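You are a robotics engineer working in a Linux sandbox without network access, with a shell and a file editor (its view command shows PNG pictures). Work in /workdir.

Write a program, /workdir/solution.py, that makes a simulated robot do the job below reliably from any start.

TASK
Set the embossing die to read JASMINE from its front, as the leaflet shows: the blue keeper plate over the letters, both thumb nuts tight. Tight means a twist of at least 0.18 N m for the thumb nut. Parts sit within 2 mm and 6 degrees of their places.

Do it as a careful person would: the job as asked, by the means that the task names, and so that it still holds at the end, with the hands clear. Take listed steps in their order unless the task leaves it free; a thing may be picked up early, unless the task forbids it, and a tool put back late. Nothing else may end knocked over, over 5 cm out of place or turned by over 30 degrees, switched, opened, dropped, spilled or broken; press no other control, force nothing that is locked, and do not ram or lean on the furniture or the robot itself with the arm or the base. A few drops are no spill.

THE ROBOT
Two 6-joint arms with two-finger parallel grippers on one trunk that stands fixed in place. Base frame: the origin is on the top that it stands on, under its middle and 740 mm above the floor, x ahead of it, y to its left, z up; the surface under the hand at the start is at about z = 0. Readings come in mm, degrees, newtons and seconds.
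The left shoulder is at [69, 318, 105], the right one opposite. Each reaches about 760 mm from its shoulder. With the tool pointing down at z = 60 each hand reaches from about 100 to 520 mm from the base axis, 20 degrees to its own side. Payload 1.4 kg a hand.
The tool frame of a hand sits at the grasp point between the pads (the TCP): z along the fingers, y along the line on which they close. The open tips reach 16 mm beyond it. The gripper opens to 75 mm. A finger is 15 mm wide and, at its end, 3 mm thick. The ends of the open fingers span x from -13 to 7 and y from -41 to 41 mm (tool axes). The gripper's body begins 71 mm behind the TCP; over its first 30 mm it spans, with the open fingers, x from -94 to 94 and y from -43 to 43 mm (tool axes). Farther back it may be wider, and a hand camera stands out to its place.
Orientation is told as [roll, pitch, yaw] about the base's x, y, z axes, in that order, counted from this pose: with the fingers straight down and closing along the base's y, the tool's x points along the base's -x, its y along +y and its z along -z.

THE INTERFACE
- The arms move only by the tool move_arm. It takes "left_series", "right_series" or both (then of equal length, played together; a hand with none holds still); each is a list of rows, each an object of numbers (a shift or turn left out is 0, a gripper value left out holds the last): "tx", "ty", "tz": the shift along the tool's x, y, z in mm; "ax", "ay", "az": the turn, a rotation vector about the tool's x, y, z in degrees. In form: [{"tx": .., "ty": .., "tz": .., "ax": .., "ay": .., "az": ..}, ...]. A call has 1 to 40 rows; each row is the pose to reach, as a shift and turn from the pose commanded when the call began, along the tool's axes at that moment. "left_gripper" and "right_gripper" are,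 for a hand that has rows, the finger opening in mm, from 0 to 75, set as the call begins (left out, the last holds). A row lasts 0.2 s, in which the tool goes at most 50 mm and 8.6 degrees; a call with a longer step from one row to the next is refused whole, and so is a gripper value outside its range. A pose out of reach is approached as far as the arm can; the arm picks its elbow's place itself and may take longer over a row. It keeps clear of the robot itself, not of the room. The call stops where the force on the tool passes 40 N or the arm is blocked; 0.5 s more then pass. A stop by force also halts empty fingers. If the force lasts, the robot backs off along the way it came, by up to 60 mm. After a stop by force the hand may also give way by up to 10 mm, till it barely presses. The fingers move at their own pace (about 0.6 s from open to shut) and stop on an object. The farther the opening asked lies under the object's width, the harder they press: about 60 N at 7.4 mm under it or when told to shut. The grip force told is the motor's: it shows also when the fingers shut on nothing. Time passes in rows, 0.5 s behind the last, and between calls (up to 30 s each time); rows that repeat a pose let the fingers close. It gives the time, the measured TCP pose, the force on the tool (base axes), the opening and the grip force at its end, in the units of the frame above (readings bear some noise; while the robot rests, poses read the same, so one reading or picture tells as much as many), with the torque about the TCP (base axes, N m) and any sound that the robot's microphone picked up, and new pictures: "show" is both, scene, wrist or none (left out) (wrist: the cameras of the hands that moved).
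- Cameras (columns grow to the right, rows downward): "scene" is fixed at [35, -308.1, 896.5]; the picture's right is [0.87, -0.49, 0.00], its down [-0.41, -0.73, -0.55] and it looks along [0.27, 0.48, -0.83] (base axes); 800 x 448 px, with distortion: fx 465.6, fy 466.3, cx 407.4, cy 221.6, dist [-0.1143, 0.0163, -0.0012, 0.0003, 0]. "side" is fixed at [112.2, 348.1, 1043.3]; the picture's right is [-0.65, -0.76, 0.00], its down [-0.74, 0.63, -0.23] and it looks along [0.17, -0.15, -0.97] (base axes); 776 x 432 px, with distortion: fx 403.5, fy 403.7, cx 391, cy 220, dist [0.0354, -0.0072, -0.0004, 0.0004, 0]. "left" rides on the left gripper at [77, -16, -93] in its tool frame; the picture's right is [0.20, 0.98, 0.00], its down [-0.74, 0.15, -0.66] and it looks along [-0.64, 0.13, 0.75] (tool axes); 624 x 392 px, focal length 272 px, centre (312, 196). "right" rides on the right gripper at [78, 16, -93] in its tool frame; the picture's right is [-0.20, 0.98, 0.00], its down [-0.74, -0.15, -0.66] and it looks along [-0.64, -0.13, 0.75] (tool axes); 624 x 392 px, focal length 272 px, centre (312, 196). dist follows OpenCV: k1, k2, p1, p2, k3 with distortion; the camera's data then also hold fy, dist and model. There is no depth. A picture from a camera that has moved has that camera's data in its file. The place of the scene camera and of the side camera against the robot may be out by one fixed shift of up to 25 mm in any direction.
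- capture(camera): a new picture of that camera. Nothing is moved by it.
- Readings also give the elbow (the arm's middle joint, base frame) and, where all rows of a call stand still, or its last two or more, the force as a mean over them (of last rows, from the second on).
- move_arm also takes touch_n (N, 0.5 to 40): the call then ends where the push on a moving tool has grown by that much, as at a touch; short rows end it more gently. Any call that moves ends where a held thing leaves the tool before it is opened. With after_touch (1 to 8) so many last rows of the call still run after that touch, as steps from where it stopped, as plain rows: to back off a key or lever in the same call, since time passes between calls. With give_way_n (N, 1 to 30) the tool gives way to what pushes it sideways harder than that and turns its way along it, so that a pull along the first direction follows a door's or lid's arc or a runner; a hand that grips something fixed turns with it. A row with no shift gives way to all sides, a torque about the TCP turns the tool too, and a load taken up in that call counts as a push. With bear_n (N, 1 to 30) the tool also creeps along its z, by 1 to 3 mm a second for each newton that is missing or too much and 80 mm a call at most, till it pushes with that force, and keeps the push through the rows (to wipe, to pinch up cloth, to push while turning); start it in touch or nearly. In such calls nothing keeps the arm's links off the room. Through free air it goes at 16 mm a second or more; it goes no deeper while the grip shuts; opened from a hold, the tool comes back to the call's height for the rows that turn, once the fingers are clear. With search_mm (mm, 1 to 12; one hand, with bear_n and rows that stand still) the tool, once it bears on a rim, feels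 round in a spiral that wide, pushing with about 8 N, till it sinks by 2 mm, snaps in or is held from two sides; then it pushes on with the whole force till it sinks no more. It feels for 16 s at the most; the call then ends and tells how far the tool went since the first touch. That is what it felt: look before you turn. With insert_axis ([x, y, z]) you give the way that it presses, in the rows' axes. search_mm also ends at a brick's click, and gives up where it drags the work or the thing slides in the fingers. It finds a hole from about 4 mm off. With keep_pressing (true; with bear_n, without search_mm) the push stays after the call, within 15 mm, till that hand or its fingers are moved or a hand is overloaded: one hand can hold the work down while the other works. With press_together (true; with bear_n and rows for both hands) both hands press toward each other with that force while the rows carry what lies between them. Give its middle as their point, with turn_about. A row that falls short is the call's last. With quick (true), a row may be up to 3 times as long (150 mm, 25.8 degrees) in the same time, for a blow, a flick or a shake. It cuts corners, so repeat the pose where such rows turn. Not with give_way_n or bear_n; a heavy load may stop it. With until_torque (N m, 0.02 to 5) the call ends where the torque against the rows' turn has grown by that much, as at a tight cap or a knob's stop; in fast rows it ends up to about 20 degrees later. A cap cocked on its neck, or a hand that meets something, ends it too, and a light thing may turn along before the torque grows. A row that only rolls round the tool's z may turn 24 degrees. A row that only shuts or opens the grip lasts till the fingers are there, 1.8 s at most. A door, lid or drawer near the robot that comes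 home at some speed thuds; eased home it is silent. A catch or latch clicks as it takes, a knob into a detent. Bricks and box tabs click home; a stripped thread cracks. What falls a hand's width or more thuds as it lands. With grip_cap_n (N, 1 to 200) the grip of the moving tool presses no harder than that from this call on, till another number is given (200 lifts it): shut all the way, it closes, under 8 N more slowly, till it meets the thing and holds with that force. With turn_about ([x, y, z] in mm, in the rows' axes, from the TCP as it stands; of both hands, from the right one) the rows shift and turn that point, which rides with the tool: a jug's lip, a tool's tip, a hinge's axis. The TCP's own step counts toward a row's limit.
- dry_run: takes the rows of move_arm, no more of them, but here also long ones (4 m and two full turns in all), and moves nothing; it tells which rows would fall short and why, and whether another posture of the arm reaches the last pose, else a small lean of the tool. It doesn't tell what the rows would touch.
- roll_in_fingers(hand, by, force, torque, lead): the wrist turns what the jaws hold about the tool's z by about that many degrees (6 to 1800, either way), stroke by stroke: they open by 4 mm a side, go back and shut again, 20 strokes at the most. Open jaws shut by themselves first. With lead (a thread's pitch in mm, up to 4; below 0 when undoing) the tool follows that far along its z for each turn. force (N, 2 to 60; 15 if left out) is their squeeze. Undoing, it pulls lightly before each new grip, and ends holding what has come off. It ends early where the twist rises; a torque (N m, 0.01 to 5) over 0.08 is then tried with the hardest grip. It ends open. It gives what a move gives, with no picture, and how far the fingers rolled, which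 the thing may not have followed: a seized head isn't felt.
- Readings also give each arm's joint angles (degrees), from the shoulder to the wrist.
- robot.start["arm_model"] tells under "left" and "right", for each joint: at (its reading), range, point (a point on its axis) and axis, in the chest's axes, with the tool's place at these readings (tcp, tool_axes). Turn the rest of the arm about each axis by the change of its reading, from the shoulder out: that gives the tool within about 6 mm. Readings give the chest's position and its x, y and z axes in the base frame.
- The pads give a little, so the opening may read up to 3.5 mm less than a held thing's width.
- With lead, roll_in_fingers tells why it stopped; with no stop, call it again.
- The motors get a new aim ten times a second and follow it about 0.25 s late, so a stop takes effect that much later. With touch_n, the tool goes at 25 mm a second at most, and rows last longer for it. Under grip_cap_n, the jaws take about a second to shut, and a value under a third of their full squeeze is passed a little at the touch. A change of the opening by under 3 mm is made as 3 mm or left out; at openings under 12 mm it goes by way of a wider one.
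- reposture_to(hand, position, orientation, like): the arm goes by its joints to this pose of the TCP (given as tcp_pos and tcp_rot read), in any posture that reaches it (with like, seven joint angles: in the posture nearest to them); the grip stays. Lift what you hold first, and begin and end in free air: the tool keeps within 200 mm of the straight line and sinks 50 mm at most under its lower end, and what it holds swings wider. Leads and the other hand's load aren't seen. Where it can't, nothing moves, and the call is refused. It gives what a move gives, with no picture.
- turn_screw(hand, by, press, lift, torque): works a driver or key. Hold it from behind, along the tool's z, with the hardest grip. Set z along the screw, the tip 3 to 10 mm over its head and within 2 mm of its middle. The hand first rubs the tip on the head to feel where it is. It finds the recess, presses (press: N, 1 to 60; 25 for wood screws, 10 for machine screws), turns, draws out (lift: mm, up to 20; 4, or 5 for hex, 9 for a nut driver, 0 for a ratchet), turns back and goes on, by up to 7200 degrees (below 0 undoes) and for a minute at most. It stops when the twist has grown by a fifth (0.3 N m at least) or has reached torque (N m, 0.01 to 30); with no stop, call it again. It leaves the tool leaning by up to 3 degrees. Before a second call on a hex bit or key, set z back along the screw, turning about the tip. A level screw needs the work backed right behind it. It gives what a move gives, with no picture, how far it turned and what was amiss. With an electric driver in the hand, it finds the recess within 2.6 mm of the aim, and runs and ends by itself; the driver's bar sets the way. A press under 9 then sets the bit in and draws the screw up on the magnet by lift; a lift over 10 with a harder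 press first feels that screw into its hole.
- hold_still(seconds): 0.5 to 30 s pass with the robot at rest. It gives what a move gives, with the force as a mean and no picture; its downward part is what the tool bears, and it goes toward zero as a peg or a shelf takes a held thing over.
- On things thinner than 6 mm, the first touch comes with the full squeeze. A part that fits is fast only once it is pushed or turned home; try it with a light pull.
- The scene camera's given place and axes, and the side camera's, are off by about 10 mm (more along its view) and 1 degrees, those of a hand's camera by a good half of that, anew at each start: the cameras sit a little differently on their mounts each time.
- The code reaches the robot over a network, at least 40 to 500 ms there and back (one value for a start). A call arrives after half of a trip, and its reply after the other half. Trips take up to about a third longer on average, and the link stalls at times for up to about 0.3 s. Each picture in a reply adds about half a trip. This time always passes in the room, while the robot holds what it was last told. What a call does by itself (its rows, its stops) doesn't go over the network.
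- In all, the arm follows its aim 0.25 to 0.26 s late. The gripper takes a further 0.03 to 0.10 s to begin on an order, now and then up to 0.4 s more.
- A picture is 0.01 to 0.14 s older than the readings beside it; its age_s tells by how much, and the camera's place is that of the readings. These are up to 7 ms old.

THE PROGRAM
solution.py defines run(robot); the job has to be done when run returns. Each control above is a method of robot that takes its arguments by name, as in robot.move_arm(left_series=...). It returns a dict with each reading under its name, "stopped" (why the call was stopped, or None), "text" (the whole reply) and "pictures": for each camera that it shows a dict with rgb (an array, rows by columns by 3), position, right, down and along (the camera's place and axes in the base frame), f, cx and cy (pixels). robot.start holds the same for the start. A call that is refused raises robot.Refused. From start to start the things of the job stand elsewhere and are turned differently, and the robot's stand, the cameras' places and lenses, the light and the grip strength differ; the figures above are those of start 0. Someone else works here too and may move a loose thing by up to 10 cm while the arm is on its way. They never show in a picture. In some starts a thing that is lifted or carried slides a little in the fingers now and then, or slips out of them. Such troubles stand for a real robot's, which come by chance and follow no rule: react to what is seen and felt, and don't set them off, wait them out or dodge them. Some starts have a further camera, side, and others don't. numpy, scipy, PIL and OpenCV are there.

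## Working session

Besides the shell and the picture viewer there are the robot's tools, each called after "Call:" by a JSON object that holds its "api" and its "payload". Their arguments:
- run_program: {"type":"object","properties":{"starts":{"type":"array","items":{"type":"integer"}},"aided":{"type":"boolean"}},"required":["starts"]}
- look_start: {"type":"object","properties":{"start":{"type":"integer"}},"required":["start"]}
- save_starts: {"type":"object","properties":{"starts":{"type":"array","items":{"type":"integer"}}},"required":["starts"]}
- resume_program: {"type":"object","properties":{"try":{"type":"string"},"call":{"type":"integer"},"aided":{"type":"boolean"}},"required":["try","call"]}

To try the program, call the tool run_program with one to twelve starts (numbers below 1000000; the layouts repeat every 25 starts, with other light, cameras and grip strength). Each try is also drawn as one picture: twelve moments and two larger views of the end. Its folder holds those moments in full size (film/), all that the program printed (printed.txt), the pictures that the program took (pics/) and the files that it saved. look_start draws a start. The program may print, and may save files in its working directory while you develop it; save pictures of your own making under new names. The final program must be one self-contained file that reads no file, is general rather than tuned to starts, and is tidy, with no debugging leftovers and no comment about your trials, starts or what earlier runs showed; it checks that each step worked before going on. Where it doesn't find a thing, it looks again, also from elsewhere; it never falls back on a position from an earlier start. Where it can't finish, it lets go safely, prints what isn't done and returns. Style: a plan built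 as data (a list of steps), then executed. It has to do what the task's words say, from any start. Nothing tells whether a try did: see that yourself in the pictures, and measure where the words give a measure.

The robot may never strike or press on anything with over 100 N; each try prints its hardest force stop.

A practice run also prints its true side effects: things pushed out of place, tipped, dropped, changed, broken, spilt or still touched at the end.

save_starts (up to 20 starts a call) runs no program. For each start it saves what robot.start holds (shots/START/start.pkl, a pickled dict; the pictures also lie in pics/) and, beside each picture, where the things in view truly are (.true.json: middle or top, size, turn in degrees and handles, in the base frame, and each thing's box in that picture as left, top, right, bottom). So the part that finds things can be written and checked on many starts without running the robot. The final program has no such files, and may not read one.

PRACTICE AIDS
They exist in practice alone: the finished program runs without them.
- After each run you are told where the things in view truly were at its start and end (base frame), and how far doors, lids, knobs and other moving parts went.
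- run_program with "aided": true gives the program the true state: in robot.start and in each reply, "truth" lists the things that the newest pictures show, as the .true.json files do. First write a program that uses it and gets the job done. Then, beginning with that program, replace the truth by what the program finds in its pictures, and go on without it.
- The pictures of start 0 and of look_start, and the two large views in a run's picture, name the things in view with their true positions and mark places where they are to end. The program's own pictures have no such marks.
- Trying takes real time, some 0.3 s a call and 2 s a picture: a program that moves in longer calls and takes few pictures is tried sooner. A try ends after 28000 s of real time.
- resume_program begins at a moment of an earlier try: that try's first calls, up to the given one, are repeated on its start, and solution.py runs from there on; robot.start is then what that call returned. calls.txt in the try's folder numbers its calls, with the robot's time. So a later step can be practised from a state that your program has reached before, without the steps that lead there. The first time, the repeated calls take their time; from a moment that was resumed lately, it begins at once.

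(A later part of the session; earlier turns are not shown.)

```bash
cd /workdir; cat src/60_grasp* src/65_fallen*
```

```text
# ---------------------------------------------------------------- ways to hold the parts

TIP = np.array([0.5, 0.0, 16.3])
WIDTHS = {"block": 18.0, "plate": 48.0, "nut": 28.4}
RIM_TILT, RIM_OPENING = 66.0, 22.0


def facing(yaw, tilt):
    """Tool axes with the fingers pointing down, and by tilt toward the direction yaw."""
    return rot((0, 0, yaw)) @ rot((0, -tilt, 0)) @ TOOL_DOWN


def pinch(yaw, tilt, ahead, height, at=(0, 0, 0)):
    """The tool's pose with its tip so far ahead of a point and so high above it."""
    axes = facing(yaw, tilt)
    return pose(at + rot((0, 0, yaw)) @ (ahead, 0, height) - axes @ TIP, axes)


def nut_pinch(yaw, tilt):
    return pinch(yaw, tilt, 0.13 * tilt - 2, 6.5 + 0.03 * tilt)


def grasps(kind):
    """The tool's poses in the part's own frame, and what each costs."""
    if kind == "block":
        found = [(pinch(yaw, tilt, 0.22 * tilt - 3.4, 14.5 + 0.03 * tilt), abs(tilt - 8) / 25)
                 for yaw in (0, 180) for tilt in (-10, 0, 8, 16, 24, 30, 35, 38, 40, 42, 44, 48, 52)]
    elif kind == "nut":
        found = [(nut_pinch(yaw, tilt), tilt / 25) for yaw in range(0, 360, 15) for tilt in (0, 10, 20, 28, 34, 40, 45)]
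    else:
        found = [(pinch(yaw, tilt, 0.08 * tilt - 1, 2 + 0.08 * tilt), tilt / 25)
                 for yaw in (0, 180) for tilt in (0, 8, 16, 24, 30, 35, 40, 44)]
    return np.array([grasp for grasp, _ in found]), np.array([cost for _, cost in found])


def fetching_grasps(kind):
    """Grasps that serve only to bring a part nearer: across a block, or with one finger under a rim
    and the other on top, where the hand lies nearly flat and reaches farthest."""
    if kind == "block":
        tools = [pinch(yaw, tilt, 0.22 * tilt - 3.4, 14.5 + 0.03 * tilt) for yaw in (90, 270) for tilt in range(0, 51, 10)]
        return np.array(tools), np.tile(np.arange(6) * 0.4, 2)
    if kind == "nut":
        found = [(yaw, rot((0, 0, yaw)) @ (-9.5, 0, 3.5), 3) for yaw in range(0, 360, 5)]
    else:
        found = [(end + turn, rot((0, 0, end)) @ (-108, -0.3 * turn, -9), 3 + abs(turn) / 30)
                 for end in (0, 180) for turn in range(-50, 51, 10)]
    tools = [pinch(yaw, RIM_TILT, 0, 0, lower_tip - RIM_OPENING / 2 * facing(yaw, RIM_TILT)[:, 0])
             @ pose(axes=rot((0, 0, roll))) for yaw, lower_tip, _ in found for roll in (-90, 90)]
    return np.array(tools), np.repeat([cost for _, _, cost in found], 2)


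def tilt_of(tools):
    return np.degrees(np.arccos(np.clip(-tools[..., 2, 2], -1, 1)))


def by_rim(tools):
    return np.abs(tools[..., 2, 1]) > 0.6


def above(tools, height):
    """The poses from which these grasps are reached; a rim is reached from behind."""
    return shifted(tools, height * UP - 32 * by_rim(tools)[..., None] * tools[..., :3, 2] * (1, 1, 0))


def awkwardness(hand, tools, opening=None, ignore=(), lift=35.0, wary=0.0):
    """How awkward it is to work at each of these tool poses and above it; infinite where it cannot be done.
    Without an opening, only the joints count."""
    joints = hand.aim(np.stack([tools, above(tools, lift)]).reshape(2, -1, 4, 4))
    leeway = hand.leeway(joints).min(0)
    room = np.where(leeway > 2, 9.0, -1.0)
    if opening is not None and (leeway > 2).any():
        room[leeway > 2] = hand.room(joints[0, leeway > 2], opening, ignore=ignore, alone=True, wary=wary) + 1
    cost = np.where(room >= 0, 5 / np.maximum(leeway, 2) + 1 / (np.maximum(room, 0) + 0.7), np.inf)
    return cost.reshape(tools.shape[:-2])


def between_pads(hold, kind):
    """The part's pose in the tool's frame once the pads have centred it and squared it up."""
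    axis = np.argmax(np.abs(hold[1, :3]))
    normal, pivot = hold[:3, axis] * np.sign(hold[1, axis]), apply(inverse(hold), TIP)
    pivot[axis] = MIDDLES[kind] * (axis == 2)
    if kind == "nut" and axis < 2:
        normal, pivot = (0, 1, 0) - hold[1, 2] * hold[:3, 2], np.array([0, 0, 12.0])
    axes = rot(np.degrees(np.cross(normal, (0, 1, 0)))) @ hold[:3, :3]
    return pose(apply(hold, pivot) * (1, 0, 1) - axes @ pivot, axes)


def vantages(hand, point, distances, steepness=0.3):
    """Tool poses from which the hand's camera has the point in view, best first, with their costs."""
    spots = [apply(hand.mount, distance * np.array(ray))
             for distance in distances for ray in ((0, -0.24, 0.97), (0, 0, 1))]
    axes = np.array([facing(yaw, tilt) for yaw in range(0, 360, 15) for tilt in (-15, 0, 12, 24, 36, 46)])
    tools = np.concatenate([pose(point - axes @ spot, axes) for spot in spots])
    joints, eyes = hand.aim(tools), (tools @ hand.mount)[:, :3, 3]
    leeway, away = hand.leeway(joints), np.linalg.norm(eyes - point, axis=1)
    steep = (eyes[:, 2] - point[2]) / away
    keep = (leeway > 5) & (steep > steepness) & (tools[:, 2, 3] > 65)
    if keep.any():
        keep[keep] = hand.room(joints[keep], 75, alone=True) > 10 + 7 * hand.doubt
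    for thing in hand.things:
        if thing.kind in ("leaflet", "pole") and keep.any():
            keep[keep] = ~thing.hides(eyes[keep], point)
    costs = (4 / leeway + 2.5 * (1 - steep) + away / 150 + np.abs(joints - hand.joints).max(1) / 200)[keep]
    return tools[keep][np.argsort(costs)], np.sort(costs)


# ---------------------------------------------------------------- parts that have fallen

FLOORS = {"tray": (140, 68, 4.0), "die": (*DIE_HALF, 0.0), "plate": (*PLATE_HALF, PLATE_TOP)}  # half sizes and top
SWING = (-40, -34, -26, -15, 0, 15, 26, 34, 40, 45)  # the tilts at which the hand works close to the bench top


def floor_at(things, point):
    """The height of the topmost flat thing under a point."""
    return max((thing.pose[2, 3] + FLOORS[thing.kind][2] for thing in things if thing.kind in FLOORS
                and (np.abs(apply(inverse(thing.pose), point)[:2]) < FLOORS[thing.kind][:2]).all()), default=0.0)


def ink_shown(view, where):
    """How much of a letter shows at the head of a block."""
    points = np.vstack([patch(6, 7, z, step=1.0) for z in (27.5, 29.5)])
    points = points[~behind_boxes(points, apply(inverse(where), view.camera[:3, 3]), BLOCK_BOXES)]
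    return min(1.0, np.sqrt(view.looks("ink", apply(where, points)).sum()) / 4) if len(points) else 0.0


def fit_stances(view, kind, place, hidden):
    """The best fit of a block or a nut that lies any way up on the top at a place, and its merit."""
    shape, shifts = block_shape() if kind == "block" else nut_shape, grid(*[np.arange(-12, 13, 1.5)] * 2, 0)
    fits = []
    for turn, height, _ in STANCES[kind]:
        guesses = []
        for yaw in range(0, 360 if 0 < norm(turn) < 180 else {"block": 180, "nut": 1}[kind], 15):
            where = lying(kind, rot(yaw * UP) @ rot(turn), place + height * UP)
            samples = placed(shape(apply(inverse(where), view.camera[:3, 3]), view), where)
            strengths = edge_strength(view, samples, shifts)
            guesses.append((strengths.max(), shifted(where, shifts[np.argmax(strengths)])))
        fits += [fit([view], shape, where, (6, 6, 2, 4, 4, 8), (5, 4, 3, 2, 2), hidden, 1.0)
                 for _, where in sorted(guesses, key=lambda guess: -guess[0])[:4]]
    merits = [found.merit() + (25 * ink_shown(view, found.pose) if kind == "block" else 0) for found in fits]
    return fits[np.argmax(merits)], max(merits)


def fit_fallen(view, thing, others, near, span, hidden):
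    """The plausible fits, best first, of a part that may lie anyhow within span of a place."""
    if thing.kind == "plate":
        guesses = [where @ pose((x, 0, 0)) for z in (0, 16, 32) for x in (0, -20, 20) for _, where in
                   search([view], PATTERNS["plate"], np.r_[near[:2], z], span, 2.5, np.arange(0, 180, 4))]
        found = max((fit([view], plate_shape, guess, (15, 15, 10, 8, 5, 4), (14, 10, 8, 7, 5, 3.5, 2.5, 2), hidden, 1.5)
                     for guess in guesses), key=Fit.merit)
        return [found] if found.share > 0.55 and found.count > 120 else []
    view = copy.deepcopy(view)
    for other in others:
        if other.kind == thing.kind:
            view.strike(view.project(apply(other.pose, corners_of(SOLIDS[other.kind]))))
        for x in POCKETS if (other.kind, thing.kind) == ("die", "block") else ():
            view.strike(view.project(apply(other.pose, grid((x - 9, x + 9), (-13, 13), 0))))
    eye, fits = view.camera[:3, 3], []
    for score, blob in search([view], PATTERNS[f"fallen {thing.kind}"], np.r_[near[:2], 12], span, 2, [0], 4, 25):
        def on_ray(level):
            return eye + (blob[:3, 3] - eye) * (eye[2] - level - 12) / (eye[2] - 12) - 12 * UP
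        fits += [fit_stances(view, thing.kind, on_ray(level), hidden) for level in
                 {floor_at(others, on_ray(z)) for z in (0, DIE_TOP)} if score > 0.15]
    return [found for found, _ in sorted(fits, key=lambda pair: -pair[1]) if found.share > 0.55 and found.count > 30
            and all(other.distance(apply(found.pose, MIDDLES[thing.kind] * UP)) > 2 for other in others)]


def nearest_twin(thing, where):
    """Of the poses that look just like this one: the nearest to the thing's own."""
    twins = where @ flat(0, 0, 0, np.arange(0, 360, 2 if thing.kind == "nut" else 180))
    return twins[np.argmin(np.linalg.norm(gap(thing.pose, twins)[:, 3:], axis=1))]


def toppled_grasps(thing, floor):
    """Sets of the tool's poses in a toppled part's own frame, one for each direction of closing, with their costs."""
    axes, middle = thing.pose[:3, :3], thing.middle
    headings = [np.degrees(np.arctan2(y, x)) for x, y, z in axes.T[::-2] if abs(z) < 0.75][:1]
    for yaw in np.add.outer(headings or [0], np.arange(0, 360, 30 if thing.kind == "nut" else 90)).ravel():
        closing = np.abs(facing(yaw, 0)[:, 1] @ axes)
        square = max(closing[2], np.hypot(*closing[:2]) if thing.kind == "nut" else closing.max())
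        if square > 0.9:
            tools = np.array([pinch(yaw, tilt, 0.07 * tilt, max(-4, floor + 2.8 + 0.1 * abs(tilt) - middle[2]), middle)
                              for tilt in SWING])
            yield inverse(thing.pose) @ tools, np.abs(SWING) / 40 + 40 * (1 - square)


def righting_attitudes(kind, grasp):
    """The poses over a spot in which a part can be let go so that it settles in a stance, with their costs."""
    def folded(up):
        return (*np.abs(up[:2]), up[2]) if kind == "block" else (0, np.hypot(*up[:2]), up[2])

    for tilt, (turn, height, grasps_left) in itertools.product(SWING, STANCES[kind]):
        axes = facing(0, tilt) @ grasp[:3, :3].T
        lean = np.degrees(np.arccos(min(1, np.dot(folded(axes[2]), folded(rot(turn)[2])))))
        attitude = lying(kind, rot(-yaw_of(axes) * UP) @ axes, (height + lean / 7) * UP)
        balls = np.vstack([FINGER_BALLS, HAND_BALLS])
        if lean < (15 if grasps_left else 22) and (apply(attitude @ grasp, balls[:, :3])[:, 2] > balls[:, 3]).all():
            yield attitude, 8 * grasps_left + lean / 9 + (tilt / 35) ** 2
```

```bash
cd /workdir; cat src/70_bench*
```

```text
# ---------------------------------------------------------------- finding out what lies where

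WORD, SYMMETRIC = "JASMINE", "SINO"
REACHED = (np.array([330.0, 100.0]), (560, 620))  # the middle and the half size of the part of the bench that is searched
ALL_YAWS = {"die": np.arange(0, 180, 4), "tray": np.arange(0, 180, 4), "plate": np.arange(0, 180, 4), "nut": [0],
            "block": [0, 45, 90, 135]}


def levelled(where, level):
    return flat(*where[:2, 3], level, yaw_of(where))


def best_fit(view, shape, guesses, spread, reaches, hidden, noise):
    """The best fit from several level guesses, leaving out those that end up leaning."""
    fits = [fit([view], shape, guess, spread, reaches, hidden, noise) for guess in guesses]
    return max(fits, key=lambda found: (lean_of(found.pose) < 2 + 2.5 * spread[3], found.merit()))


def filled_die_shape(parts):
    """The shape of the die with these blocks, and perhaps the plate, on their seats."""
    blocks = [part for part in parts if part.kind == "block"]

    def shape(eye, view):
        samples = die_shape(eye, view)
        if len(parts) > len(blocks):
            samples = np.vstack([samples[~behind_boxes(samples[:, :3], eye, PLATE_BOXES, 0.7)], plate_shape(eye, view)])
        for block in blocks:
            samples = samples[~Thing("block", block.seat).hides(samples[:, :3], eye)]
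        return np.vstack([samples] + [placed(letter_edges(block.letter, eye - block.seat[:3, 3]), shifted(block.seat, UP))
                                      for block in blocks])
    return shape


class Bench:
    """The things on the bench and the arms that look for them."""

    def __init__(self, robot):
        self.robot, self.things = robot, [Thing("pole", pose())]
        self.hands = left, right = [Hand(robot, side, self.things) for side in SIDES]
        left.other, right.other = right, left
        self.calibration = Calibration(self.hands)
        self.views = {name: self.without_arms(View(picture))
                      for name, picture in robot.start["pictures"].items() if name not in SIDES}
        self.glimpses, self.faces = [], {}

    def all(self, kind):
        return [thing for thing in self.things if thing.kind == kind]

    def block(self, letter):
        return next((block for block in self.all("block") if block.letter == letter), None)

    @property
    def die(self):
        return self.all("die")[0]

    # -------- the fixed cameras

    def without_arms(self, view):
        for hand in self.hands:
            centres, radii = hand.balls(hand.joints)
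            centres = apply(inverse(view.camera), centres[0])
            for pixel, size in zip(view.pixels(centres), view.focal[0] * (radii + 8) / np.maximum(centres[:, 2], 100)):
                cv2.circle(view.clear, (int(pixel[0]), int(pixel[1])), int(size), 0, -1)
        return view

    def refresh_views(self):
        for hand in self.hands:
            hand.park()
        for name, view in self.views.items():
            self.views[name] = self.without_arms(View(self.robot.capture(camera=name)["pictures"][name], view.camera))

    def candidates(self, kind, count=1):
        """The likeliest places [(score, pose, camera)] of a kind of thing."""
        centre, span = np.r_[REACHED[0], LEVELS[kind][0]], REACHED[1]
        step = 2.5 if kind in ("nut", "block") else 5
        found = [(score, where, name) for name, view in self.views.items()
                 for score, where in search([view], PATTERNS[kind], centre, span, step, ALL_YAWS[kind], count)]
        return sorted(found, key=lambda candidate: -candidate[0])

    def find_leaflet(self, margin):
        """The leaflet stands facing the die."""
        views = list(self.views.values())
        found = [search(views, PATTERNS["leaflet"], np.r_[REACHED[0], 0], REACHED[1], 8, yaw + np.arange(0, 30, 3))[0]
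                 for yaw in range(0, 360, 30)]
        sights = [apply(inverse(where), self.die.pose[:3, 3]) for _, where in found]
        found = [candidate for candidate, (x, y, _) in zip(found, sights) if -y > 0.6 * abs(x) + 100]
        self.things[:] = [thing for thing in self.things if thing.kind != "leaflet"]
        if found:
            self.things.append(Thing("leaflet", max(found, key=lambda candidate: candidate[0])[1], margin))

    def survey(self):
        """A first, rough place for everything."""
        del self.things[1:]
        for kind in ("die", "tray", "plate"):
            found = self.candidates(kind)
            self.things.append(Thing(kind, found[0][1], 50))
            self.glimpses += [(self.things[-1], where, name) for _, where, name in found]
        self.find_leaflet(60)

    def correct_cameras(self):
        """Set the fixed cameras right by the things that a hand's camera has found since."""
        ends = np.array([(-110, 0, 0), (110, 0, 0)])
        for name, view in self.views.items():
            pairs = [(apply(seen, ends * np.sign(seen[:3, 0] @ thing.pose[:3, 0])), apply(thing.pose, ends))
                     for thing, seen, camera in self.glimpses if camera == name and not thing.margin]
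            pairs = [pair for pair in pairs if np.linalg.norm(pair[0] - pair[1], axis=1).max() < 90]
            if pairs:
                seen, true = np.concatenate(pairs, 1)
                pixels, told = view.project(seen), view.camera

                def misses(step):
                    return np.r_[(view.pixels(apply(inverse(moved(told, step)), true)) - pixels).ravel() / 2,
                                 step / (20, 20, 20, 1, 1, 1)]
                view.camera = moved(told, least_squares(misses, np.zeros(6), loss="soft_l1").x)
        self.glimpses = []

    # -------- the hands' cameras

    def hider(self, *seen):
        """A test for points that lie behind loose things other than those to be seen."""
        things = [thing for thing in self.things if thing.kind in WIDTHS and thing not in seen and not thing.margin]
        return lambda points, eye: np.any([np.zeros(len(points), bool)]
                                          + [thing.hides(points, eye) for thing in things], 0)

    def level_of(self, kind, where):
        if kind in STANCES:
            return 4.0 * (self.all("tray")[0].distance(np.r_[where[:2, 3], 2]) <= 0)
        return min(LEVELS[kind], key=lambda z: abs(z - where[2, 3]))

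    def learn(self, hand, thing, found):
        """Take a sighting in; gives the thing's pose as this hand has to reckon with it here."""
        seen = inverse(hand.tool) @ found.pose
        level = self.level_of(thing.kind, found.pose)
        self.calibration.add(hand, found, level, thing.kind == "die")
        thing.pose, thing.margin = levelled(hand.tool @ seen, level), 0
        if thing.kind == "plate" and level:
            self.things[:] = [other for other in self.things if other.kind != "rest"]
            self.things.append(Thing("rest", levelled(thing.pose, 0)))
        if thing.kind == "die":
            thing.pose = flat(*self.calibration.die[:2], DIE_TOP, self.calibration.die[2])
            for part in self.things:
                part.pose = part.pose if part.seat is None else thing.pose @ part.seat
        return hand.tool @ seen

    def see_die(self, hand, view):
        """The die's pose near where it is expected, or None."""
        parts = [part for part in self.things if part.seat is not None and part.kind != "nut"]
        spread = hand.doubt * np.array([2, 2, 1.2, 0.4, 0.4, 0.4])
        starts = [((0, 0, 0), (10, 7, 5, 3.5, 2.5, 2))] + [(start, (4, 3, 2, 2)) for start in
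                                                           ((0, 0, 0), (2, 0, 0), (-2, 0, 0), (0, 2, 0), (0, -2, 0))]
        found = max((fit([view], filled_die_shape(parts), self.die.pose, spread, reaches, self.hider(*parts), 1.0, start)
                     for start, reaches in starts), key=Fit.merit)
        return self.learn(hand, self.die, found) if found.share > 0.5 and found.count > 60 else None

    def spot(self, hand, view, thing, near, span, turn=None):
        """The thing's pose if it shows within span of a place and within turn of its yaw, else None."""
        if thing.fallen:
            return self.spot_fallen(hand, view, thing, near, span)
        kind, doubt = thing.kind, hand.doubt
        pattern = PATTERNS[thing.letter or kind]
        yaws = ALL_YAWS[kind] if kind != "block" else np.arange(0, 360, 8)
        if turn is not None and kind != "nut":
            yaws = yaw_of(thing.pose) + np.arange(-turn, turn + 1, 3)
        step = {"block": 0.7, "nut": 1.5}.get(kind, 2.5)
        others = [other.pose[:2, 3] for other in self.all(kind) if other is not thing and not other.margin]
        places = [(score, where) for level in LEVELS[kind] for score, where in search(
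            [view], pattern, np.r_[near[:2], level], span, step, yaws, 1 if span < 30 else 3, 25)
            if score > 0.25 and all(norm(other - where[:2, 3]) > 14 for other in others)]
        if kind == "tray":
            if not places or places[0][0] < 0.6:
                return None
            thing.pose, thing.margin = places[0][1], 0
            return thing.pose
        if kind == "block":
            places = [place for place in places if self.letter_at(view, place[1]) == thing.letter]
        guesses = [levelled(where, self.level_of(kind, where)) for _, where in places]
        if kind != "block" or thing.letter in SYMMETRIC:
            guesses = [where @ flat(0, 0, 0, 180 * (where[:3, 0] @ thing.pose[:3, 0] < 0)) for where in guesses]
        guesses += [thing.pose] * (kind == "die" and not thing.margin)
        if not guesses:
            return None
        if doubt > 2:
            guesses = [shifted(guess, z * UP) for guess in guesses for z in (-12, 0, 12)]
        spread, noise = np.array([15, 15, 3 * doubt, doubt, doubt, 0.1 if kind == "nut" else 4]), 0.5
        if kind == "plate":
            spread, noise = 0.45 * spread, 1.5
        reaches = (6, 5, 3.5, 2.5, 2) if kind == "block" else (14, 10, 8, 7, 5, 3.5, 2.5, 2)
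        found = best_fit(view, thing.shape(), guesses, spread, reaches, self.hider(thing), noise)
        if kind in ("die", "plate"):
            guesses = [found.pose @ pose((x, 0, 0)) for x in (-40, -20, -10, 0, 10, 20, 40)]
            found = best_fit(view, thing.shape(), guesses, spread, reaches[2:], self.hider(thing), noise)
        if found.share < 0.55 or found.count < (25 if kind in ("block", "nut") else 150):
            return None
        return self.learn(hand, thing, found)

    def spot_fallen(self, hand, view, thing, near, span):
        """The same for a part that may have fallen; it no longer counts as such if it stands as it should."""
        others = [other for other in self.things if other is not thing and not other.margin]
        for found in fit_fallen(view, thing, others, near, span, self.hider(thing)):
            level, lean = (0, 2.5) if thing.kind == "plate" else (self.level_of(thing.kind, found.pose), 9)
            if lean_of(found.pose) > lean or abs(found.pose[2, 3] - level) > 5:
                thing.pose, thing.margin, thing.fallen = nearest_twin(thing, found.pose), 0, True
                return thing.pose
            was_fallen, thing.fallen = thing.fallen, False
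            where = self.spot(hand, view, thing, found.pose[:3, 3], 10)
            if where is not None:
                return where
            thing.fallen = was_fallen
        return None

    def see_again(self, hand, thing, where):
        """The pose of a thing that was just seen, now from close by; None if it is gone."""
        view, spread = hand.look(), (1.2, 1.2, 1.2, 0.6, 0.6, 0.1 if thing.kind == "nut" else 1)
        found = max((fit([view], thing.shape(), where, spread, (8, 6, 5, 3.5, 2.5, 2), self.hider(thing), 1.0, (0, y, 0))
                     for y in ((0, -2.5, 2.5) if thing.kind == "plate" else (0,))), key=Fit.merit)
        return found.pose if found.share > 0.4 and norm(gap(where, found.pose)[:3]) < 6 else None

    @staticmethod
    def letter_scores(view, where, turns=(0, 180)):
        """For each letter: how well it shows at a place, and its best pose there."""
        yaws = np.add.outer(yaw_of(where) + np.array(turns), (-3, 0, 3)).ravel()
        return {letter: search([view], PATTERNS[letter], where[:3, 3], 4, 0.6, yaws)[0] for letter in STROKES}

    def letter_at(self, view, where):
        scores = self.letter_scores(view, where, (0, 90, 180, 270))
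        return max(scores, key=lambda letter: scores[letter][0])

    def read_tray(self):
        """Find the blocks in the tray, and tell which is which."""
        tray, slots = self.all("tray")[0], []
        self.seek(tray)
        unseen = patch(108, 36, 33, step=12)
        for x in (-65, 65, 0):
            wanted = apply(tray.pose, unseen[np.abs(unseen[:, 0] - x) < (70 if x else 110)])
            hand, view = self.look_at(wanted.mean(0), (150, 190, 240), wanted) if len(wanted) > 3 else (None, None)
            if hand is None:
                continue
            points = apply(tray.pose, unseen)
            unseen = unseen[(view.looks("clear", points) < 0.5) | (np.linalg.norm(points - view.camera[:3, 3], axis=1) > 270)]
            for score, where in search([view], PATTERNS["block"], tray.pose[:3, 3] + 4 * UP, 160, 1.5,
                                       [yaw_of(tray.pose)], 16, 24):
                if score > 0.4 and self.level_of("block", where):
                    slots.append(self.letter_scores(view, where))
        slots.sort(key=lambda slot: -max(score for score, _ in slot.values()))
        places = np.array([max(slot.values(), key=lambda found: found[0])[1][:2, 3] for slot in slots])
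        slots = [slot for k, slot in enumerate(slots) if (np.linalg.norm(places[:k] - places[k], axis=1) > 18).all()]
        gone = [block.letter for block in self.all("block") if block.seat is not None or block.pose[2, 3] < 1]
        letters = [letter for letter in STROKES if letter not in gone]
        scores = np.array([[slot[letter][0] for letter in letters] for slot in slots]).reshape(-1, len(letters))
        found = {letters[j]: slots[i][letters[j]][1] for i, j in zip(*linear_sum_assignment(-scores ** 3))
                 if scores[i, j] > 0.25}
        upright = sum(where[:3, 0] for letter, where in found.items() if letter not in SYMMETRIC)
        for letter in letters:
            if letter in found or letter in WORD:
                if self.block(letter) is None:
                    self.things.append(Thing("block", shifted(tray.pose, 4 * UP), letter=letter))
                block = self.block(letter)
                block.pose, block.margin = found.get(letter, block.pose), 0 if letter in found else 1
                if letter in SYMMETRIC and np.dot(block.pose[:3, 0], upright).sum() < 0:
                    block.pose = block.pose @ flat(0, 0, 0, 180)

    def look_at(self, point, distances, wanted=()):
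        """Bring the best placed hand's camera before a point, with many of the wanted points in view;
        gives the hand and its view."""
        options = []
        for hand in self.hands:
            tools, costs = vantages(hand, point, distances)
            if len(tools) and not hand.load:
                costs = costs - (4 * hand.sees(tools, wanted) if len(wanted) else 0) + 0.3 * hand.parked + hand.doubt / 3
                options += zip(costs, itertools.repeat(hand), tools)
        for _, hand, tool in sorted(options, key=lambda option: option[0])[:30:6]:
            with contextlib.suppress(Unreachable):
                return hand, hand.look_from(tool)
        return None, None

    def leads(self, thing, places, unseen):
        """Where to look for a thing: where it was, round there, where the fixed cameras suggest, then ever farther."""
        last = thing.pose[:3, 3].copy()
        yield last
        for turn in range(22):
            if turn == 2 * thing.fallen and thing.kind != "block":
                self.refresh_views()
                known = [other.pose[:2, 3] for other in self.all(thing.kind) if other is not thing and not other.margin]
                yield from [where[:3, 3] for _, where, _ in self.candidates(thing.kind, 3 + len(known))
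                            if all(norm(place - where[:2, 3]) > 25 for place in known)][:4]
            nearest = np.argmin(np.linalg.norm(places - last, axis=1) + 1e4 * ~unseen)
            unseen[nearest] = False
            yield places[nearest]

    def seek(self, thing):
        distances = {"block": (150, 190, 240), "nut": (150, 200, 260, 320, 400)}.get(thing.kind, (250, 300, 350, 420))
        places = grid(range(-120, 820, 25), range(-480, 760, 25), 12)
        unseen = self.all("pole")[0].distance(places) > 0
        for turn, lead in enumerate(self.leads(thing, places, unseen)):
            near = unseen & (np.linalg.norm(places - lead, axis=1) < 95)
            hand, view = self.look_at(np.r_[lead[:2], 25], distances, places[near] if turn or thing.fallen else ())
            if hand is None:
                unseen &= ~near
                continue
            if self.spot(hand, view, thing, lead, 150) is not None:
                return hand
            if thing.kind in STANCES and not thing.fallen and self.spot_fallen(hand, view, thing, lead, 150) is not None:
                return hand
            shown = np.min([view.looks("clear", places + step) for step in grid((-12, 12), (-12, 12), 0)], 0) > 0.5
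            unseen &= ~shown | self.die.hides(places, view.camera[:3, 3]) | (np.abs(places - lead).max(1) > 140)
        raise Trouble(f"the {thing} is nowhere to be seen")

    def find_again(self, thing):
        """A thing is not where it was; a block may have gone along with its tray."""
        thing.margin = 1
        if thing.kind == "block" and thing.pose[2, 3] > 1 and not thing.fallen:
            self.read_tray()

    def calibrate(self, hand):
        """Look at the die from postures far apart, which tells the arm's errors."""
        been = []
        for k in range(9):
            spots = [(0, (250, 300, 350))] if len(been) < 2 else [(x, (180, 220, 260)) for x in (-40, 40)]
            tools = np.concatenate([vantages(hand, apply(self.die.pose, (x, 0, 0)), away, 0.45)[0] for x, away in spots])
            if len(been) == 6 or not len(tools):
                break
            shares = hand.sees(tools, apply(self.die.pose, patch(135, 30, 0, step=15)))
            tools = tools[shares >= min(0.88, shares.max() - 0.1)]
            apart = np.linalg.norm((hand.aim(tools)[:, None] - np.reshape(been, (-1, 6))) * (1, 1, 1, 1, 1, 0.5), axis=2)
            order = np.argsort(-apart.min(1, initial=1e3), kind="stable")
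            try:
                view = hand.look_from(tools[order[5 * (k - len(been)) % len(order)]])
            except Unreachable:
                continue
            where = self.spot(hand, view, self.die, self.die.pose[:3, 3], 28 if len(been) > 2 else 70, 9)
            if where is not None:
                been.append(hand.joints)
                self.note_faces(view, inverse(hand.tool @ hand.mount) @ where)
                hand.doubt = (3, 3, 2, 1.5, 1, 1)[len(been) - 1]

    def note_faces(self, view, die):
        """Note how red the middle of each long face of the die looks; die is its pose in the camera's axes."""
        eye = inverse(die)[:3, 3]
        for side in (-1, 1):
            if side * eye[1] - DIE_HALF[1] > 0.2 * norm(eye):
                label = np.array([(x, side * DIE_HALF[1], z) for x in range(-20, 21, 2) for z in range(-17, -6, 2)])
                pixels = view.pixels(apply(die, label))
                if view.sample(view.clear, pixels).mean() > 0.6:
                    self.faces[side] = max(self.faces.get(side, 0), view.sample(view.map("red"), pixels).mean())

    def find_front(self):
        """The front is the long face with the red label."""
        for side in (-1, 1):
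            if side not in self.faces and max(self.faces.values(), default=0) < 0.1:
                hand, view = self.look_at(apply(self.die.pose, (0, side * 90, 20)), (160, 210))
                if hand:
                    self.note_faces(view, inverse(view.camera) @ self.die.pose)
        if not self.faces:
            raise Trouble("the front of the die cannot be seen")
        return max((-1, 1), key=lambda side: self.faces.get(side, 0.1))

    def free_spots(self, thing):
        """Level poses on the bare bench top where a thing can be set down."""
        places = grid(range(-60, 720, 30), range(-400, 660, 30), 0)
        spots = flat(places[:, :1], places[:, 1:2], 0, np.arange(0, 360, 30) + 0 * places[:, :1]).reshape(-1, 4, 4)
        balls = thing.balls()
        centres = apply(spots, balls[:, :3]) + 60 * UP
        others = [Thing(other.kind, shifted(other.pose, 60 * UP), other.margin)
                  for other in self.things if other is not thing]
        around = apply(spots, np.vstack([balls[::3, :3] * (1, 1, 0) + step for step in grid((-22, 22), (-22, 22), 0)]))
        bare = np.max([view.looks("table", around) for view in self.views.values()], 0)
        return spots[(clearance(centres, balls[:, 3], others) > 24) & (bare.mean(1) > 0.7)]
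```

```bash
cd /workdir; cat src/80_job*
```

```text
# ---------------------------------------------------------------- choosing a hand and a grasp

DETOUR = 7.0  # a single grasp that costs more is given up for two


class Move:
    """A hand, its grasp in the part's frame, and the pose that the part is taken to: a seat on the die or a spot."""

    def __init__(self, cost, hand, grasp, goal, final):
        self.cost, self.hand, self.grasp, self.goal, self.final = cost, hand, grasp, goal, final


def wide_opening(thing, grasp):
    if thing.toppled:
        return 11 + np.ptp(corners_of(SOLIDS[thing.kind]), axis=0) @ grasp[:3, 1] ** 2
    return RIM_OPENING if by_rim(grasp) else min(75.0, WIDTHS[thing.kind] + 19 + 8 * (thing.kind == "plate"))


def taking_costs(hand, thing, tools, own):
    return own + hand.doubt / 2 + awkwardness(hand, thing.pose @ tools, wide_opening(thing, tools[0]), [thing])


def putting_costs(bench, hand, thing, seats, tools):
    """A hand that tilts much has its camera low, where it judges distance badly."""
    return (awkwardness(hand, bench.die.pose @ seats[:, None] @ tools, WIDTHS[thing.kind], [thing], 50)
            + hand.doubt / 2 + np.minimum(np.maximum(tilt_of(tools) - 26, 0) / 7, 2.5) ** 2 * (thing.kind != "nut"))


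def direct_move(bench, thing, seats):
    """The best move that takes a part to one of its seats in one grasp."""
    tools, own = grasps(thing.kind)
    moves = []
    for hand in bench.hands:
        costs = taking_costs(hand, thing, tools, own) + putting_costs(bench, hand, thing, seats, tools)
        seat, k = np.unravel_index(np.argmin(costs), costs.shape)
        cost = np.inf if thing.toppled else costs[seat, k] + 0.2 * hand.parked
        moves.append(Move(cost, hand, tools[k], seats[seat], True))
    return min(moves, key=lambda move: move.cost)


def first_grasps(bench, thing):
    """The ways [(cost, hand, grasp, attitude)] to take a part and hold it over a spot so that it can be let go."""
    if thing.toppled:
        sets = list(toppled_grasps(thing, floor_at(bench.things, thing.middle)))
    else:
        sets = [grasps(thing.kind), fetching_grasps(thing.kind)]
    holder = [[(0, hand, inverse(hand.hold))] for hand in bench.hands if hand.load is thing]
    ways = []
    for options in holder or [cheapest(zip(taking_costs(hand, thing, *kinds), itertools.repeat(hand), kinds[0]))
                              for hand in bench.hands for kinds in sets]:
        for cost, hand, grasp in options:
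            finger_under = pose(12.5 * UP * (thing.kind == "plate") * by_rim(grasp))
            ways += [(cost + more, hand, grasp, attitude) for attitude, more in
                     (righting_attitudes(thing.kind, grasp) if thing.toppled else [(finger_under, 0)])]
    return cheapest(ways, 40)


def cheapest(options, count=10):
    return sorted((option for option in options if np.isfinite(option[0])), key=lambda option: option[0])[:count]


def stopover_move(bench, thing, seats, roughly=False, avoided=()):
    """The best move to a spot on the bench from where a second grasp takes the part to its seat.
    Roughly, only its cost is wanted."""
    tools, own = grasps(thing.kind)
    firsts = first_grasps(bench, thing)
    seconds = [(*option, pose()) for hand in bench.hands for option in cheapest(
        zip(own + putting_costs(bench, hand, thing, seats, tools).min(0), itertools.repeat(hand), tools))]
    if not firsts or not seconds:
        raise Trouble(f"the {thing} is out of reach" if seconds else f"the place of the {thing} is out of reach")
    if roughly:
        return Move(sum(min(option[0] for option in options) for options in (firsts, seconds)) + 3, None, None, None, False)

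    def costs(options, spots, checked):
        return np.array([cost + awkwardness(hand, spots @ attitude @ grasp,
                                            wide_opening(thing, grasp) if checked else None, [thing], 45, 12)
                         for cost, hand, grasp, attitude in options])

    spots = bench.free_spots(thing)
    for other in avoided:
        spots = spots[np.linalg.norm(spots[:, :3, 3] - other.pose[:3, 3], axis=1) > 330]
    detours = np.linalg.norm(spots[:, :3, 3] - thing.pose[:3, 3], axis=1) / 400
    hopes = costs(firsts, spots, False).min(0) + costs(seconds, spots, False).min(0) + detours
    order = np.argsort(hopes)[:np.isfinite(hopes).sum()]
    for start in range(0, len(order), 150):
        some = order[start:start + 150]
        first = costs(firsts, spots[some], True)
        total = first.min(0) + costs(seconds, spots[some], True).min(0) + detours[some]
        if np.isfinite(total.min()):
            _, hand, grasp, attitude = firsts[np.argmin(first[:, np.argmin(total)])]
            return Move(total.min(), hand, grasp, spots[some[np.argmin(total)]] @ attitude, False)
    raise Trouble(f"there is no room to set the {thing} down")


def choose_move(bench, thing, seats, roughly=False):
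    moves = [direct_move(bench, thing, seats)]
    if moves[0].cost > DETOUR:
        with contextlib.suppress(*[Trouble] * bool(np.isfinite(moves[0].cost))):
            moves.append(stopover_move(bench, thing, seats, roughly))
    return min(moves, key=lambda move: move.cost)


def pocket_seat(k):
    return flat(POCKETS[k], 0, -POCKET_DEPTH)


def seats_of(bench, thing):
    """The poses, in the die's frame, that a part may end in."""
    if thing.kind == "block":
        return pocket_seat(WORD.index(thing.letter))[None]
    if thing.kind == "plate":
        return flat(0, 0, 0, np.array([0, 180]))
    taken = [nut.seat[0, 3] for nut in bench.all("nut") if nut.seat is not None]
    return flat(next(x for x in STUDS if x not in taken), 0, PLATE_TOP, np.arange(0, 360, 15))


def letter_order(bench):
    """The word's blocks, beginning at the end that leaves the fingers more room in the tray and on the die."""
    def cost(blocks):
        total, poses = 0, [block.pose for block in blocks]
        for block in blocks:
            try:
                total += choose_move(bench, block, seats_of(bench, block), roughly=True).cost
            except Trouble:
                total += 100
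            block.pose = bench.die.pose @ seats_of(bench, block)[0]
        for block, where in zip(blocks, poses):
            block.pose = where
        return total
    blocks = [bench.block(letter) for letter in WORD]
    return min((blocks, blocks[::-1]), key=cost)


# ---------------------------------------------------------------- handling the parts

# Heights above its seat at which a part first meets the die, and at which it is home or safely on its way.
ENTRY = {"block": 10.0, "plate": 26.5, "nut": 18.5}
HOME = {"block": 0.0, "plate": 0.0, "nut": 9.0}
RUB = 1.5
# Where to try, along and across the camera's line of sight.
TRIES = [(0, 0), (1.5, 0), (-1.5, 0), (0, 1.2), (0, -1.2), (3, 0), (-3, 0), (1.5, 1.2), (-1.5, -1.2), (1.5, -1.2),
         (-1.5, 1.2), (4.5, 0), (-4.5, 0)]


def lowest(hand, tool):
    """The height of the held part's lowest point at a pose of the tool."""
    balls = hand.load.balls()
    return (apply(tool @ hand.hold, balls[:, :3])[:, 2] - balls[:, 3]).min() + 3


def well_held(hand):
    if hand.load.toppled:
        return 10 < hand.width < 33
    kind, hold = hand.load.kind, inverse(hand.hold)
    across = 16.0 if kind == "block" and abs(hold[0, 1]) > 0.7 else WIDTHS[kind]
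    return abs(hand.width - ({"plate": 8.0, "nut": 11.7}[kind] if by_rim(hold) else across) + 0.5) < 3


def check_grip(hand):
    if not well_held(hand):
        raise Trouble(f"the {hand.load} is not held as it should be")


def see_held(hand):
    """Check on the part in the fingers, and note it if it has slid; gives the view."""
    view = hand.look()
    check_grip(hand)
    shape, turn = hand.load.shape(held=True), np.kron(np.eye(2), hand.tool[:3, :3])

    def refit(guess, spread, reaches):
        prior = turn @ np.diag(np.array(spread) ** -2.0) @ turn.T
        return fit([view], shape, hand.tool @ guess, prior, reaches, noise=1.5)

    found = refit(hand.hold, (0.6, 0.3, 0.6, 0.3, 1, 0.3), (4, 3, 2))
    if hand.load.kind == "plate":
        found = max((refit(hand.hold @ pose((x, 0, 0)), (2, 0.3, 0.6, 0.3, 1, 0.3), (4, 3, 2))
                     for x in (0, -5, 5, -10, 10)), key=Fit.merit)
    middle = pose(TIP - (0, 0, 5))
    slid = max((refit(middle @ nudge(np.array([x, 0, z, 0, pitch, 0])) @ inverse(middle) @ hand.hold,
                      (2, 0.3, 2, 0.3, 6, 0.3), (8, 6, 5, 3.5, 2.5, 2))
                for x, z, pitch in ((0, 0, 0), (-4, 0, 0), (4, 0, 0), (0, 4, 0), (0, 0, -10), (0, 0, 10))), key=Fit.merit)
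    if slid.share > max(found.share + 0.2, 0.5) and slid.count > 1.5 * found.count:
        found = slid
    if found.share > 0.35:
        hand.hold = inverse(hand.tool) @ found.pose
    hand.load.pose = hand.tool @ hand.hold
    return view


def let_go(hand, where, opening):
    hand.load.pose, hand.load = where, None
    hand.grip(opening)


def withdraw(hand, tool):
    """Take the open fingers away from a part that stands on its own."""
    if by_rim(tool):
        hand.glide(shifted(tool, 2 * UP), 5)
        hand.glide(above(tool, 2), 3)
    hand.glide(hand.eased(above(tool, 40)), 8)


def sight(bench, thing, move):
    """Bring the open hand above a part; gives the part's pose as seen from there, or None."""
    hand, tool, opening = move.hand, thing.pose @ move.grasp, wide_opening(thing, move.grasp)
    height = 35 + 2.5 * max(0, tilt_of(tool) - 28) * (not by_rim(tool))
    for more in (0, 25):
        camera = above(tool, height + more) @ hand.mount
        _, down, along = apply(inverse(camera), thing.middle)
        camera = camera @ pose(axes=rot((max(0, np.degrees(np.arctan2(-down, along)) - 22), 0, 0)))
        hand.travel(hand.eased(camera @ inverse(hand.mount), 60), opening=75 if thing.toppled else opening)
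        where = bench.spot(hand, hand.look(), thing, thing.pose[:3, 3], 20, 9)
        if where is not None:
            return where
    return None


def close_in(bench, thing, move, where):
    """Bring the open fingers down beside a part, or before its rim; gives its pose as seen from there, or None."""
    hand = move.hand
    for stage in range(2):
        tool = above(where @ move.grasp, 1.5 * by_rim(where @ move.grasp))
        if stage and norm(gap(hand.tool, tool)[:3]) < 2:
            break
        if not stage and (thing.toppled or norm(gap(hand.tool, tool)[:2]) > 4):
            hand.glide(hand.eased(shifted(tool, 33 * UP)), 6, opening=wide_opening(thing, move.grasp))
        hand.glide(tool, 6)
        hand.settle(tool, 1.0, 1.2, 2)
        where = bench.see_again(hand, thing, where) if hand.tool[2, 3] < tool[2, 3] + 8 else None
        if where is None:
            hand.rise(35)
            break
    return where


def take(bench, thing, move):
    """Pick a part up. Gives False, with the part's place corrected or put in doubt, if it has to be planned anew."""
    hand, grasp, expected, toppled = move.hand, move.grasp, thing.pose, thing.toppled
    where = sight(bench, thing, move)
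    if where is not None:
        if thing.toppled != toppled or norm(gap(expected, thing.pose)) > 12 or np.isinf(awkwardness(hand, thing.pose @ grasp, None, lift=25)):
            return False
        where = close_in(bench, thing, move, where)
    if where is None:
        bench.find_again(thing)
        return False
    tool = where @ grasp
    for share in (0.4, -0.06) if by_rim(tool) else ():
        hand.glide(shifted(tool, (above(tool, 0) - tool)[:3, 3] * share), 2, press=2)
    hand.grip(0)
    hand.load, hand.hold = thing, between_pads(inverse(hand.tool) @ where, thing.kind)
    if not well_held(hand):
        let_go(hand, thing.pose, wide_opening(thing, grasp))
        withdraw(hand, tool)
        thing.margin = 1
        return False
    hand.glide(hand.eased(above(tool, 40 + max(0, where[2, 3] - lowest(hand, tool)))), 6)
    check_grip(hand)
    return True


def set_down(hand, move):
    """Put the held part on a spot of the bench."""
    thing = hand.load
    tool = move.goal @ (move.grasp if by_rim(hand.tool) else inverse(hand.hold))
    touching = shifted(tool, max(0, -lowest(hand, tool)) * UP)
    hand.travel(hand.eased(shifted(touching, 35 * UP)))
    check_grip(hand)
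    hand.glide(touching, 4, press=2)
    let_go(hand, move.goal if thing.toppled else levelled(move.goal, 0), RIM_OPENING if by_rim(tool) else hand.width + 12)
    thing.margin = 1
    withdraw(hand, tool)


def sink(hand, tool):
    """Go down toward a pose with a tremor."""
    turns = np.arange(8)[:, None]
    way = shifted(tool, np.maximum(0, 1 - (turns + 1) / 5) * (hand.tool[2, 3] - tool[2, 3]) * UP)
    hand.drive(np.vstack([hand.aim(way) + TREMOR * (-1) ** turns, hand.aim(tool)]))


def rub(hand, tool, radius, sway):
    """Bear down lightly at a pose with a tremor, circling round it and swaying about the vertical."""
    turns = np.arange(16)[:, None]
    angles = turns * np.pi / 8
    steps = np.c_[radius * np.cos(angles), radius * np.sin(angles), np.zeros((16, 3)), sway * np.sin(2 * angles)]
    hand.drive(np.vstack([hand.aim(moved(tool, steps)) + TREMOR * (-1) ** turns, hand.aim(tool)]), press=RUB)


def work_in(hand, tool, kind):
    """Work the held part down toward a pose of the tool; gives whether it got home."""
    radii, stuck, height = [1.5, 3], False, hand.tool[2, 3] - tool[2, 3]
    while height > HOME[kind] + 1.5 and (radii or not stuck):
        if stuck:
            rub(hand, shifted(tool, height * UP), radii.pop(0), 1.0 * (kind == "plate"))
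        else:
            sink(hand, shifted(tool, max(min(height, ENTRY[kind]) - 5, HOME[kind] - 2.5) * UP))
        before, height = height, hand.tool[2, 3] - tool[2, 3]
        stuck = height > min(before, ENTRY[kind]) - 2.5
        if not stuck:
            tool, radii = pose(np.r_[hand.tool[:2, 3], tool[2, 3]], tool[:3, :3]), [1, 2, 3, 2, 3]
    return height < HOME[kind] + 3


def insert(bench, move):
    """Bring the held part onto its seat on the die, and let go of it there."""
    hand, seat = move.hand, move.goal
    thing, die = hand.load, bench.die.pose
    entry = ENTRY[thing.kind]

    def target(height, aside=(0, 0)):
        tool = die @ seat @ inverse(hand.hold)
        return shifted(tool, rot(yaw_of(tool) * UP) @ (*aside, height))

    def look():
        seen = bench.see_die(hand, see_held(hand))
        return bench.die.pose if seen is None else seen

    hand.travel(target(entry + 22))
    die = look()
    for aside in TRIES:
        hand.glide(target(entry + 5, aside), 5)
        for _ in range(2):
            hand.settle(target(entry + 5, aside), 0.7, 2, 2)
            die = look()
            if norm(gap(hand.tool, target(0, aside))[:2]) < 1.2:
                break
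        if work_in(hand, target(0, aside), thing.kind):
            check_grip(hand)
            thing.seat, thing.fallen = seat, False
            let_go(hand, bench.die.pose @ seat, WIDTHS[thing.kind] + 9)
            return hand.rise(45)
        hand.glide(target(entry + 12), 5)
    raise Trouble(f"the {thing} does not go onto its seat")


def bring(bench, thing):
    """Fetch a part and seat it, by way of the bench top where one grasp cannot do both."""
    for _ in range(9):
        if thing.margin:
            bench.seek(thing)
        move = choose_move(bench, thing, seats_of(bench, thing))
        if take(bench, thing, move):
            if move.final:
                return insert(bench, move)
            set_down(move.hand, move)
    raise Trouble(f"the {thing} cannot be picked up")


# ---------------------------------------------------------------- screwing a nut down

TIGHT, STROKE_GRIP, STROKE_OPENING = 0.3, 24.0, 42.0


def stroke_poses(bench, nut):
    """The hand and the tool's poses, in the die's frame, for the longest clockwise stroke round a stud."""
    yaws, options = np.arange(720, 0, -5.0), []
    for hand, tilt in itertools.product(bench.hands, (0, 10, 20, 28, 34, 40, 45)):
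        tools = flat(*nut.seat[:3, 3] + UP, yaws) @ nut_pinch(0, tilt)
        joints = hand.aim(bench.die.pose @ tools)
        free = hand.leeway(joints) > 7
        if free.any():
            free[free] = hand.room(joints[free], STROKE_OPENING, ignore=[nut], alone=True) > 2
        runs = [list(run) for good, run in itertools.groupby(range(len(yaws)), free.__getitem__) if good]
        options += [(5 * len(run) - tilt - 20 * hand.doubt, hand, tools[run]) for run in runs if len(run) > 5]
    if not options:
        raise Trouble("no hand can turn the nut")
    return max(options, key=lambda option: option[0])[1:]


def nut_height(bench, hand, nut):
    """The die's pose, and how high the nut stands above its seat (None if it is not on its stud)."""
    view = hand.look()
    die = bench.see_die(hand, view)
    die = bench.die.pose if die is None else die
    found = max((fit([view], nut_shape, shifted(die @ nut.seat, z * UP), (0.4, 0.4, 6, 0.2, 0.2, 0.1),
                     (6, 5, 3.5, 2.5, 2), noise=2.0) for z in (0, 3, 6, 9, 12)), key=Fit.merit)
    return die, (inverse(die @ nut.seat) @ found.pose)[2, 3] if found.share > 0.4 else None


def tighten(hand, die, tools):
    """Turn slowly with the hardest grip; gives whether the nut has resisted as a tight one does."""
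    hand.follow(np.array([hand.joints, hand.aim(die @ tools[0])]))
    hand.grip(0)
    postures = hand.aim(die @ tools[:9])
    stopped = hand.drive(np.vstack([between(a, b, 2.5)[1:] for a, b in zip(postures, postures[1:])]),
                         may_stop=True, until_torque=TIGHT)
    hand.grip(STROKE_OPENING)
    return bool(stopped) and "torque" in stopped


def screw_down(bench, nut):
    hand, tools = stroke_poses(bench, nut)
    at = len(tools) // 2
    hand.travel(hand.eased(shifted(bench.die.pose @ tools[at], 30 * UP)), opening=STROKE_OPENING)
    die, height = nut_height(bench, hand, nut)
    if height is None:
        nut.seat, nut.margin = None, 1
        raise Trouble("the nut is not on its stud")
    hand.glide(die @ tools[at], 6)
    for stroke in range(4 + 3600 // (5 * len(tools))):
        postures = hand.aim(die @ tools)
        hand.follow(np.vstack([hand.joints, postures[at::-1]]))
        hand.settle(die @ tools[0], 1.5, 1.5, 1)
        hand.grip(STROKE_GRIP)
        stopped = hand.follow(postures, may_stop=True, until_torque=0.15)
        at = np.argmin(np.abs(postures - hand.joints).sum(1))
        hand.grip(STROKE_OPENING)
        if stopped or stroke % 3 == 2:
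            die, height = nut_height(bench, hand, nut)
            if height is not None and height < (2 if stopped else 0.6):
                at = min(at, len(tools) - 9)
                if tighten(hand, die, tools[at:]) and tighten(hand, die, tools[at:]):
                    return hand.rise(40)
    raise Trouble("the nut does not come down tight")
```

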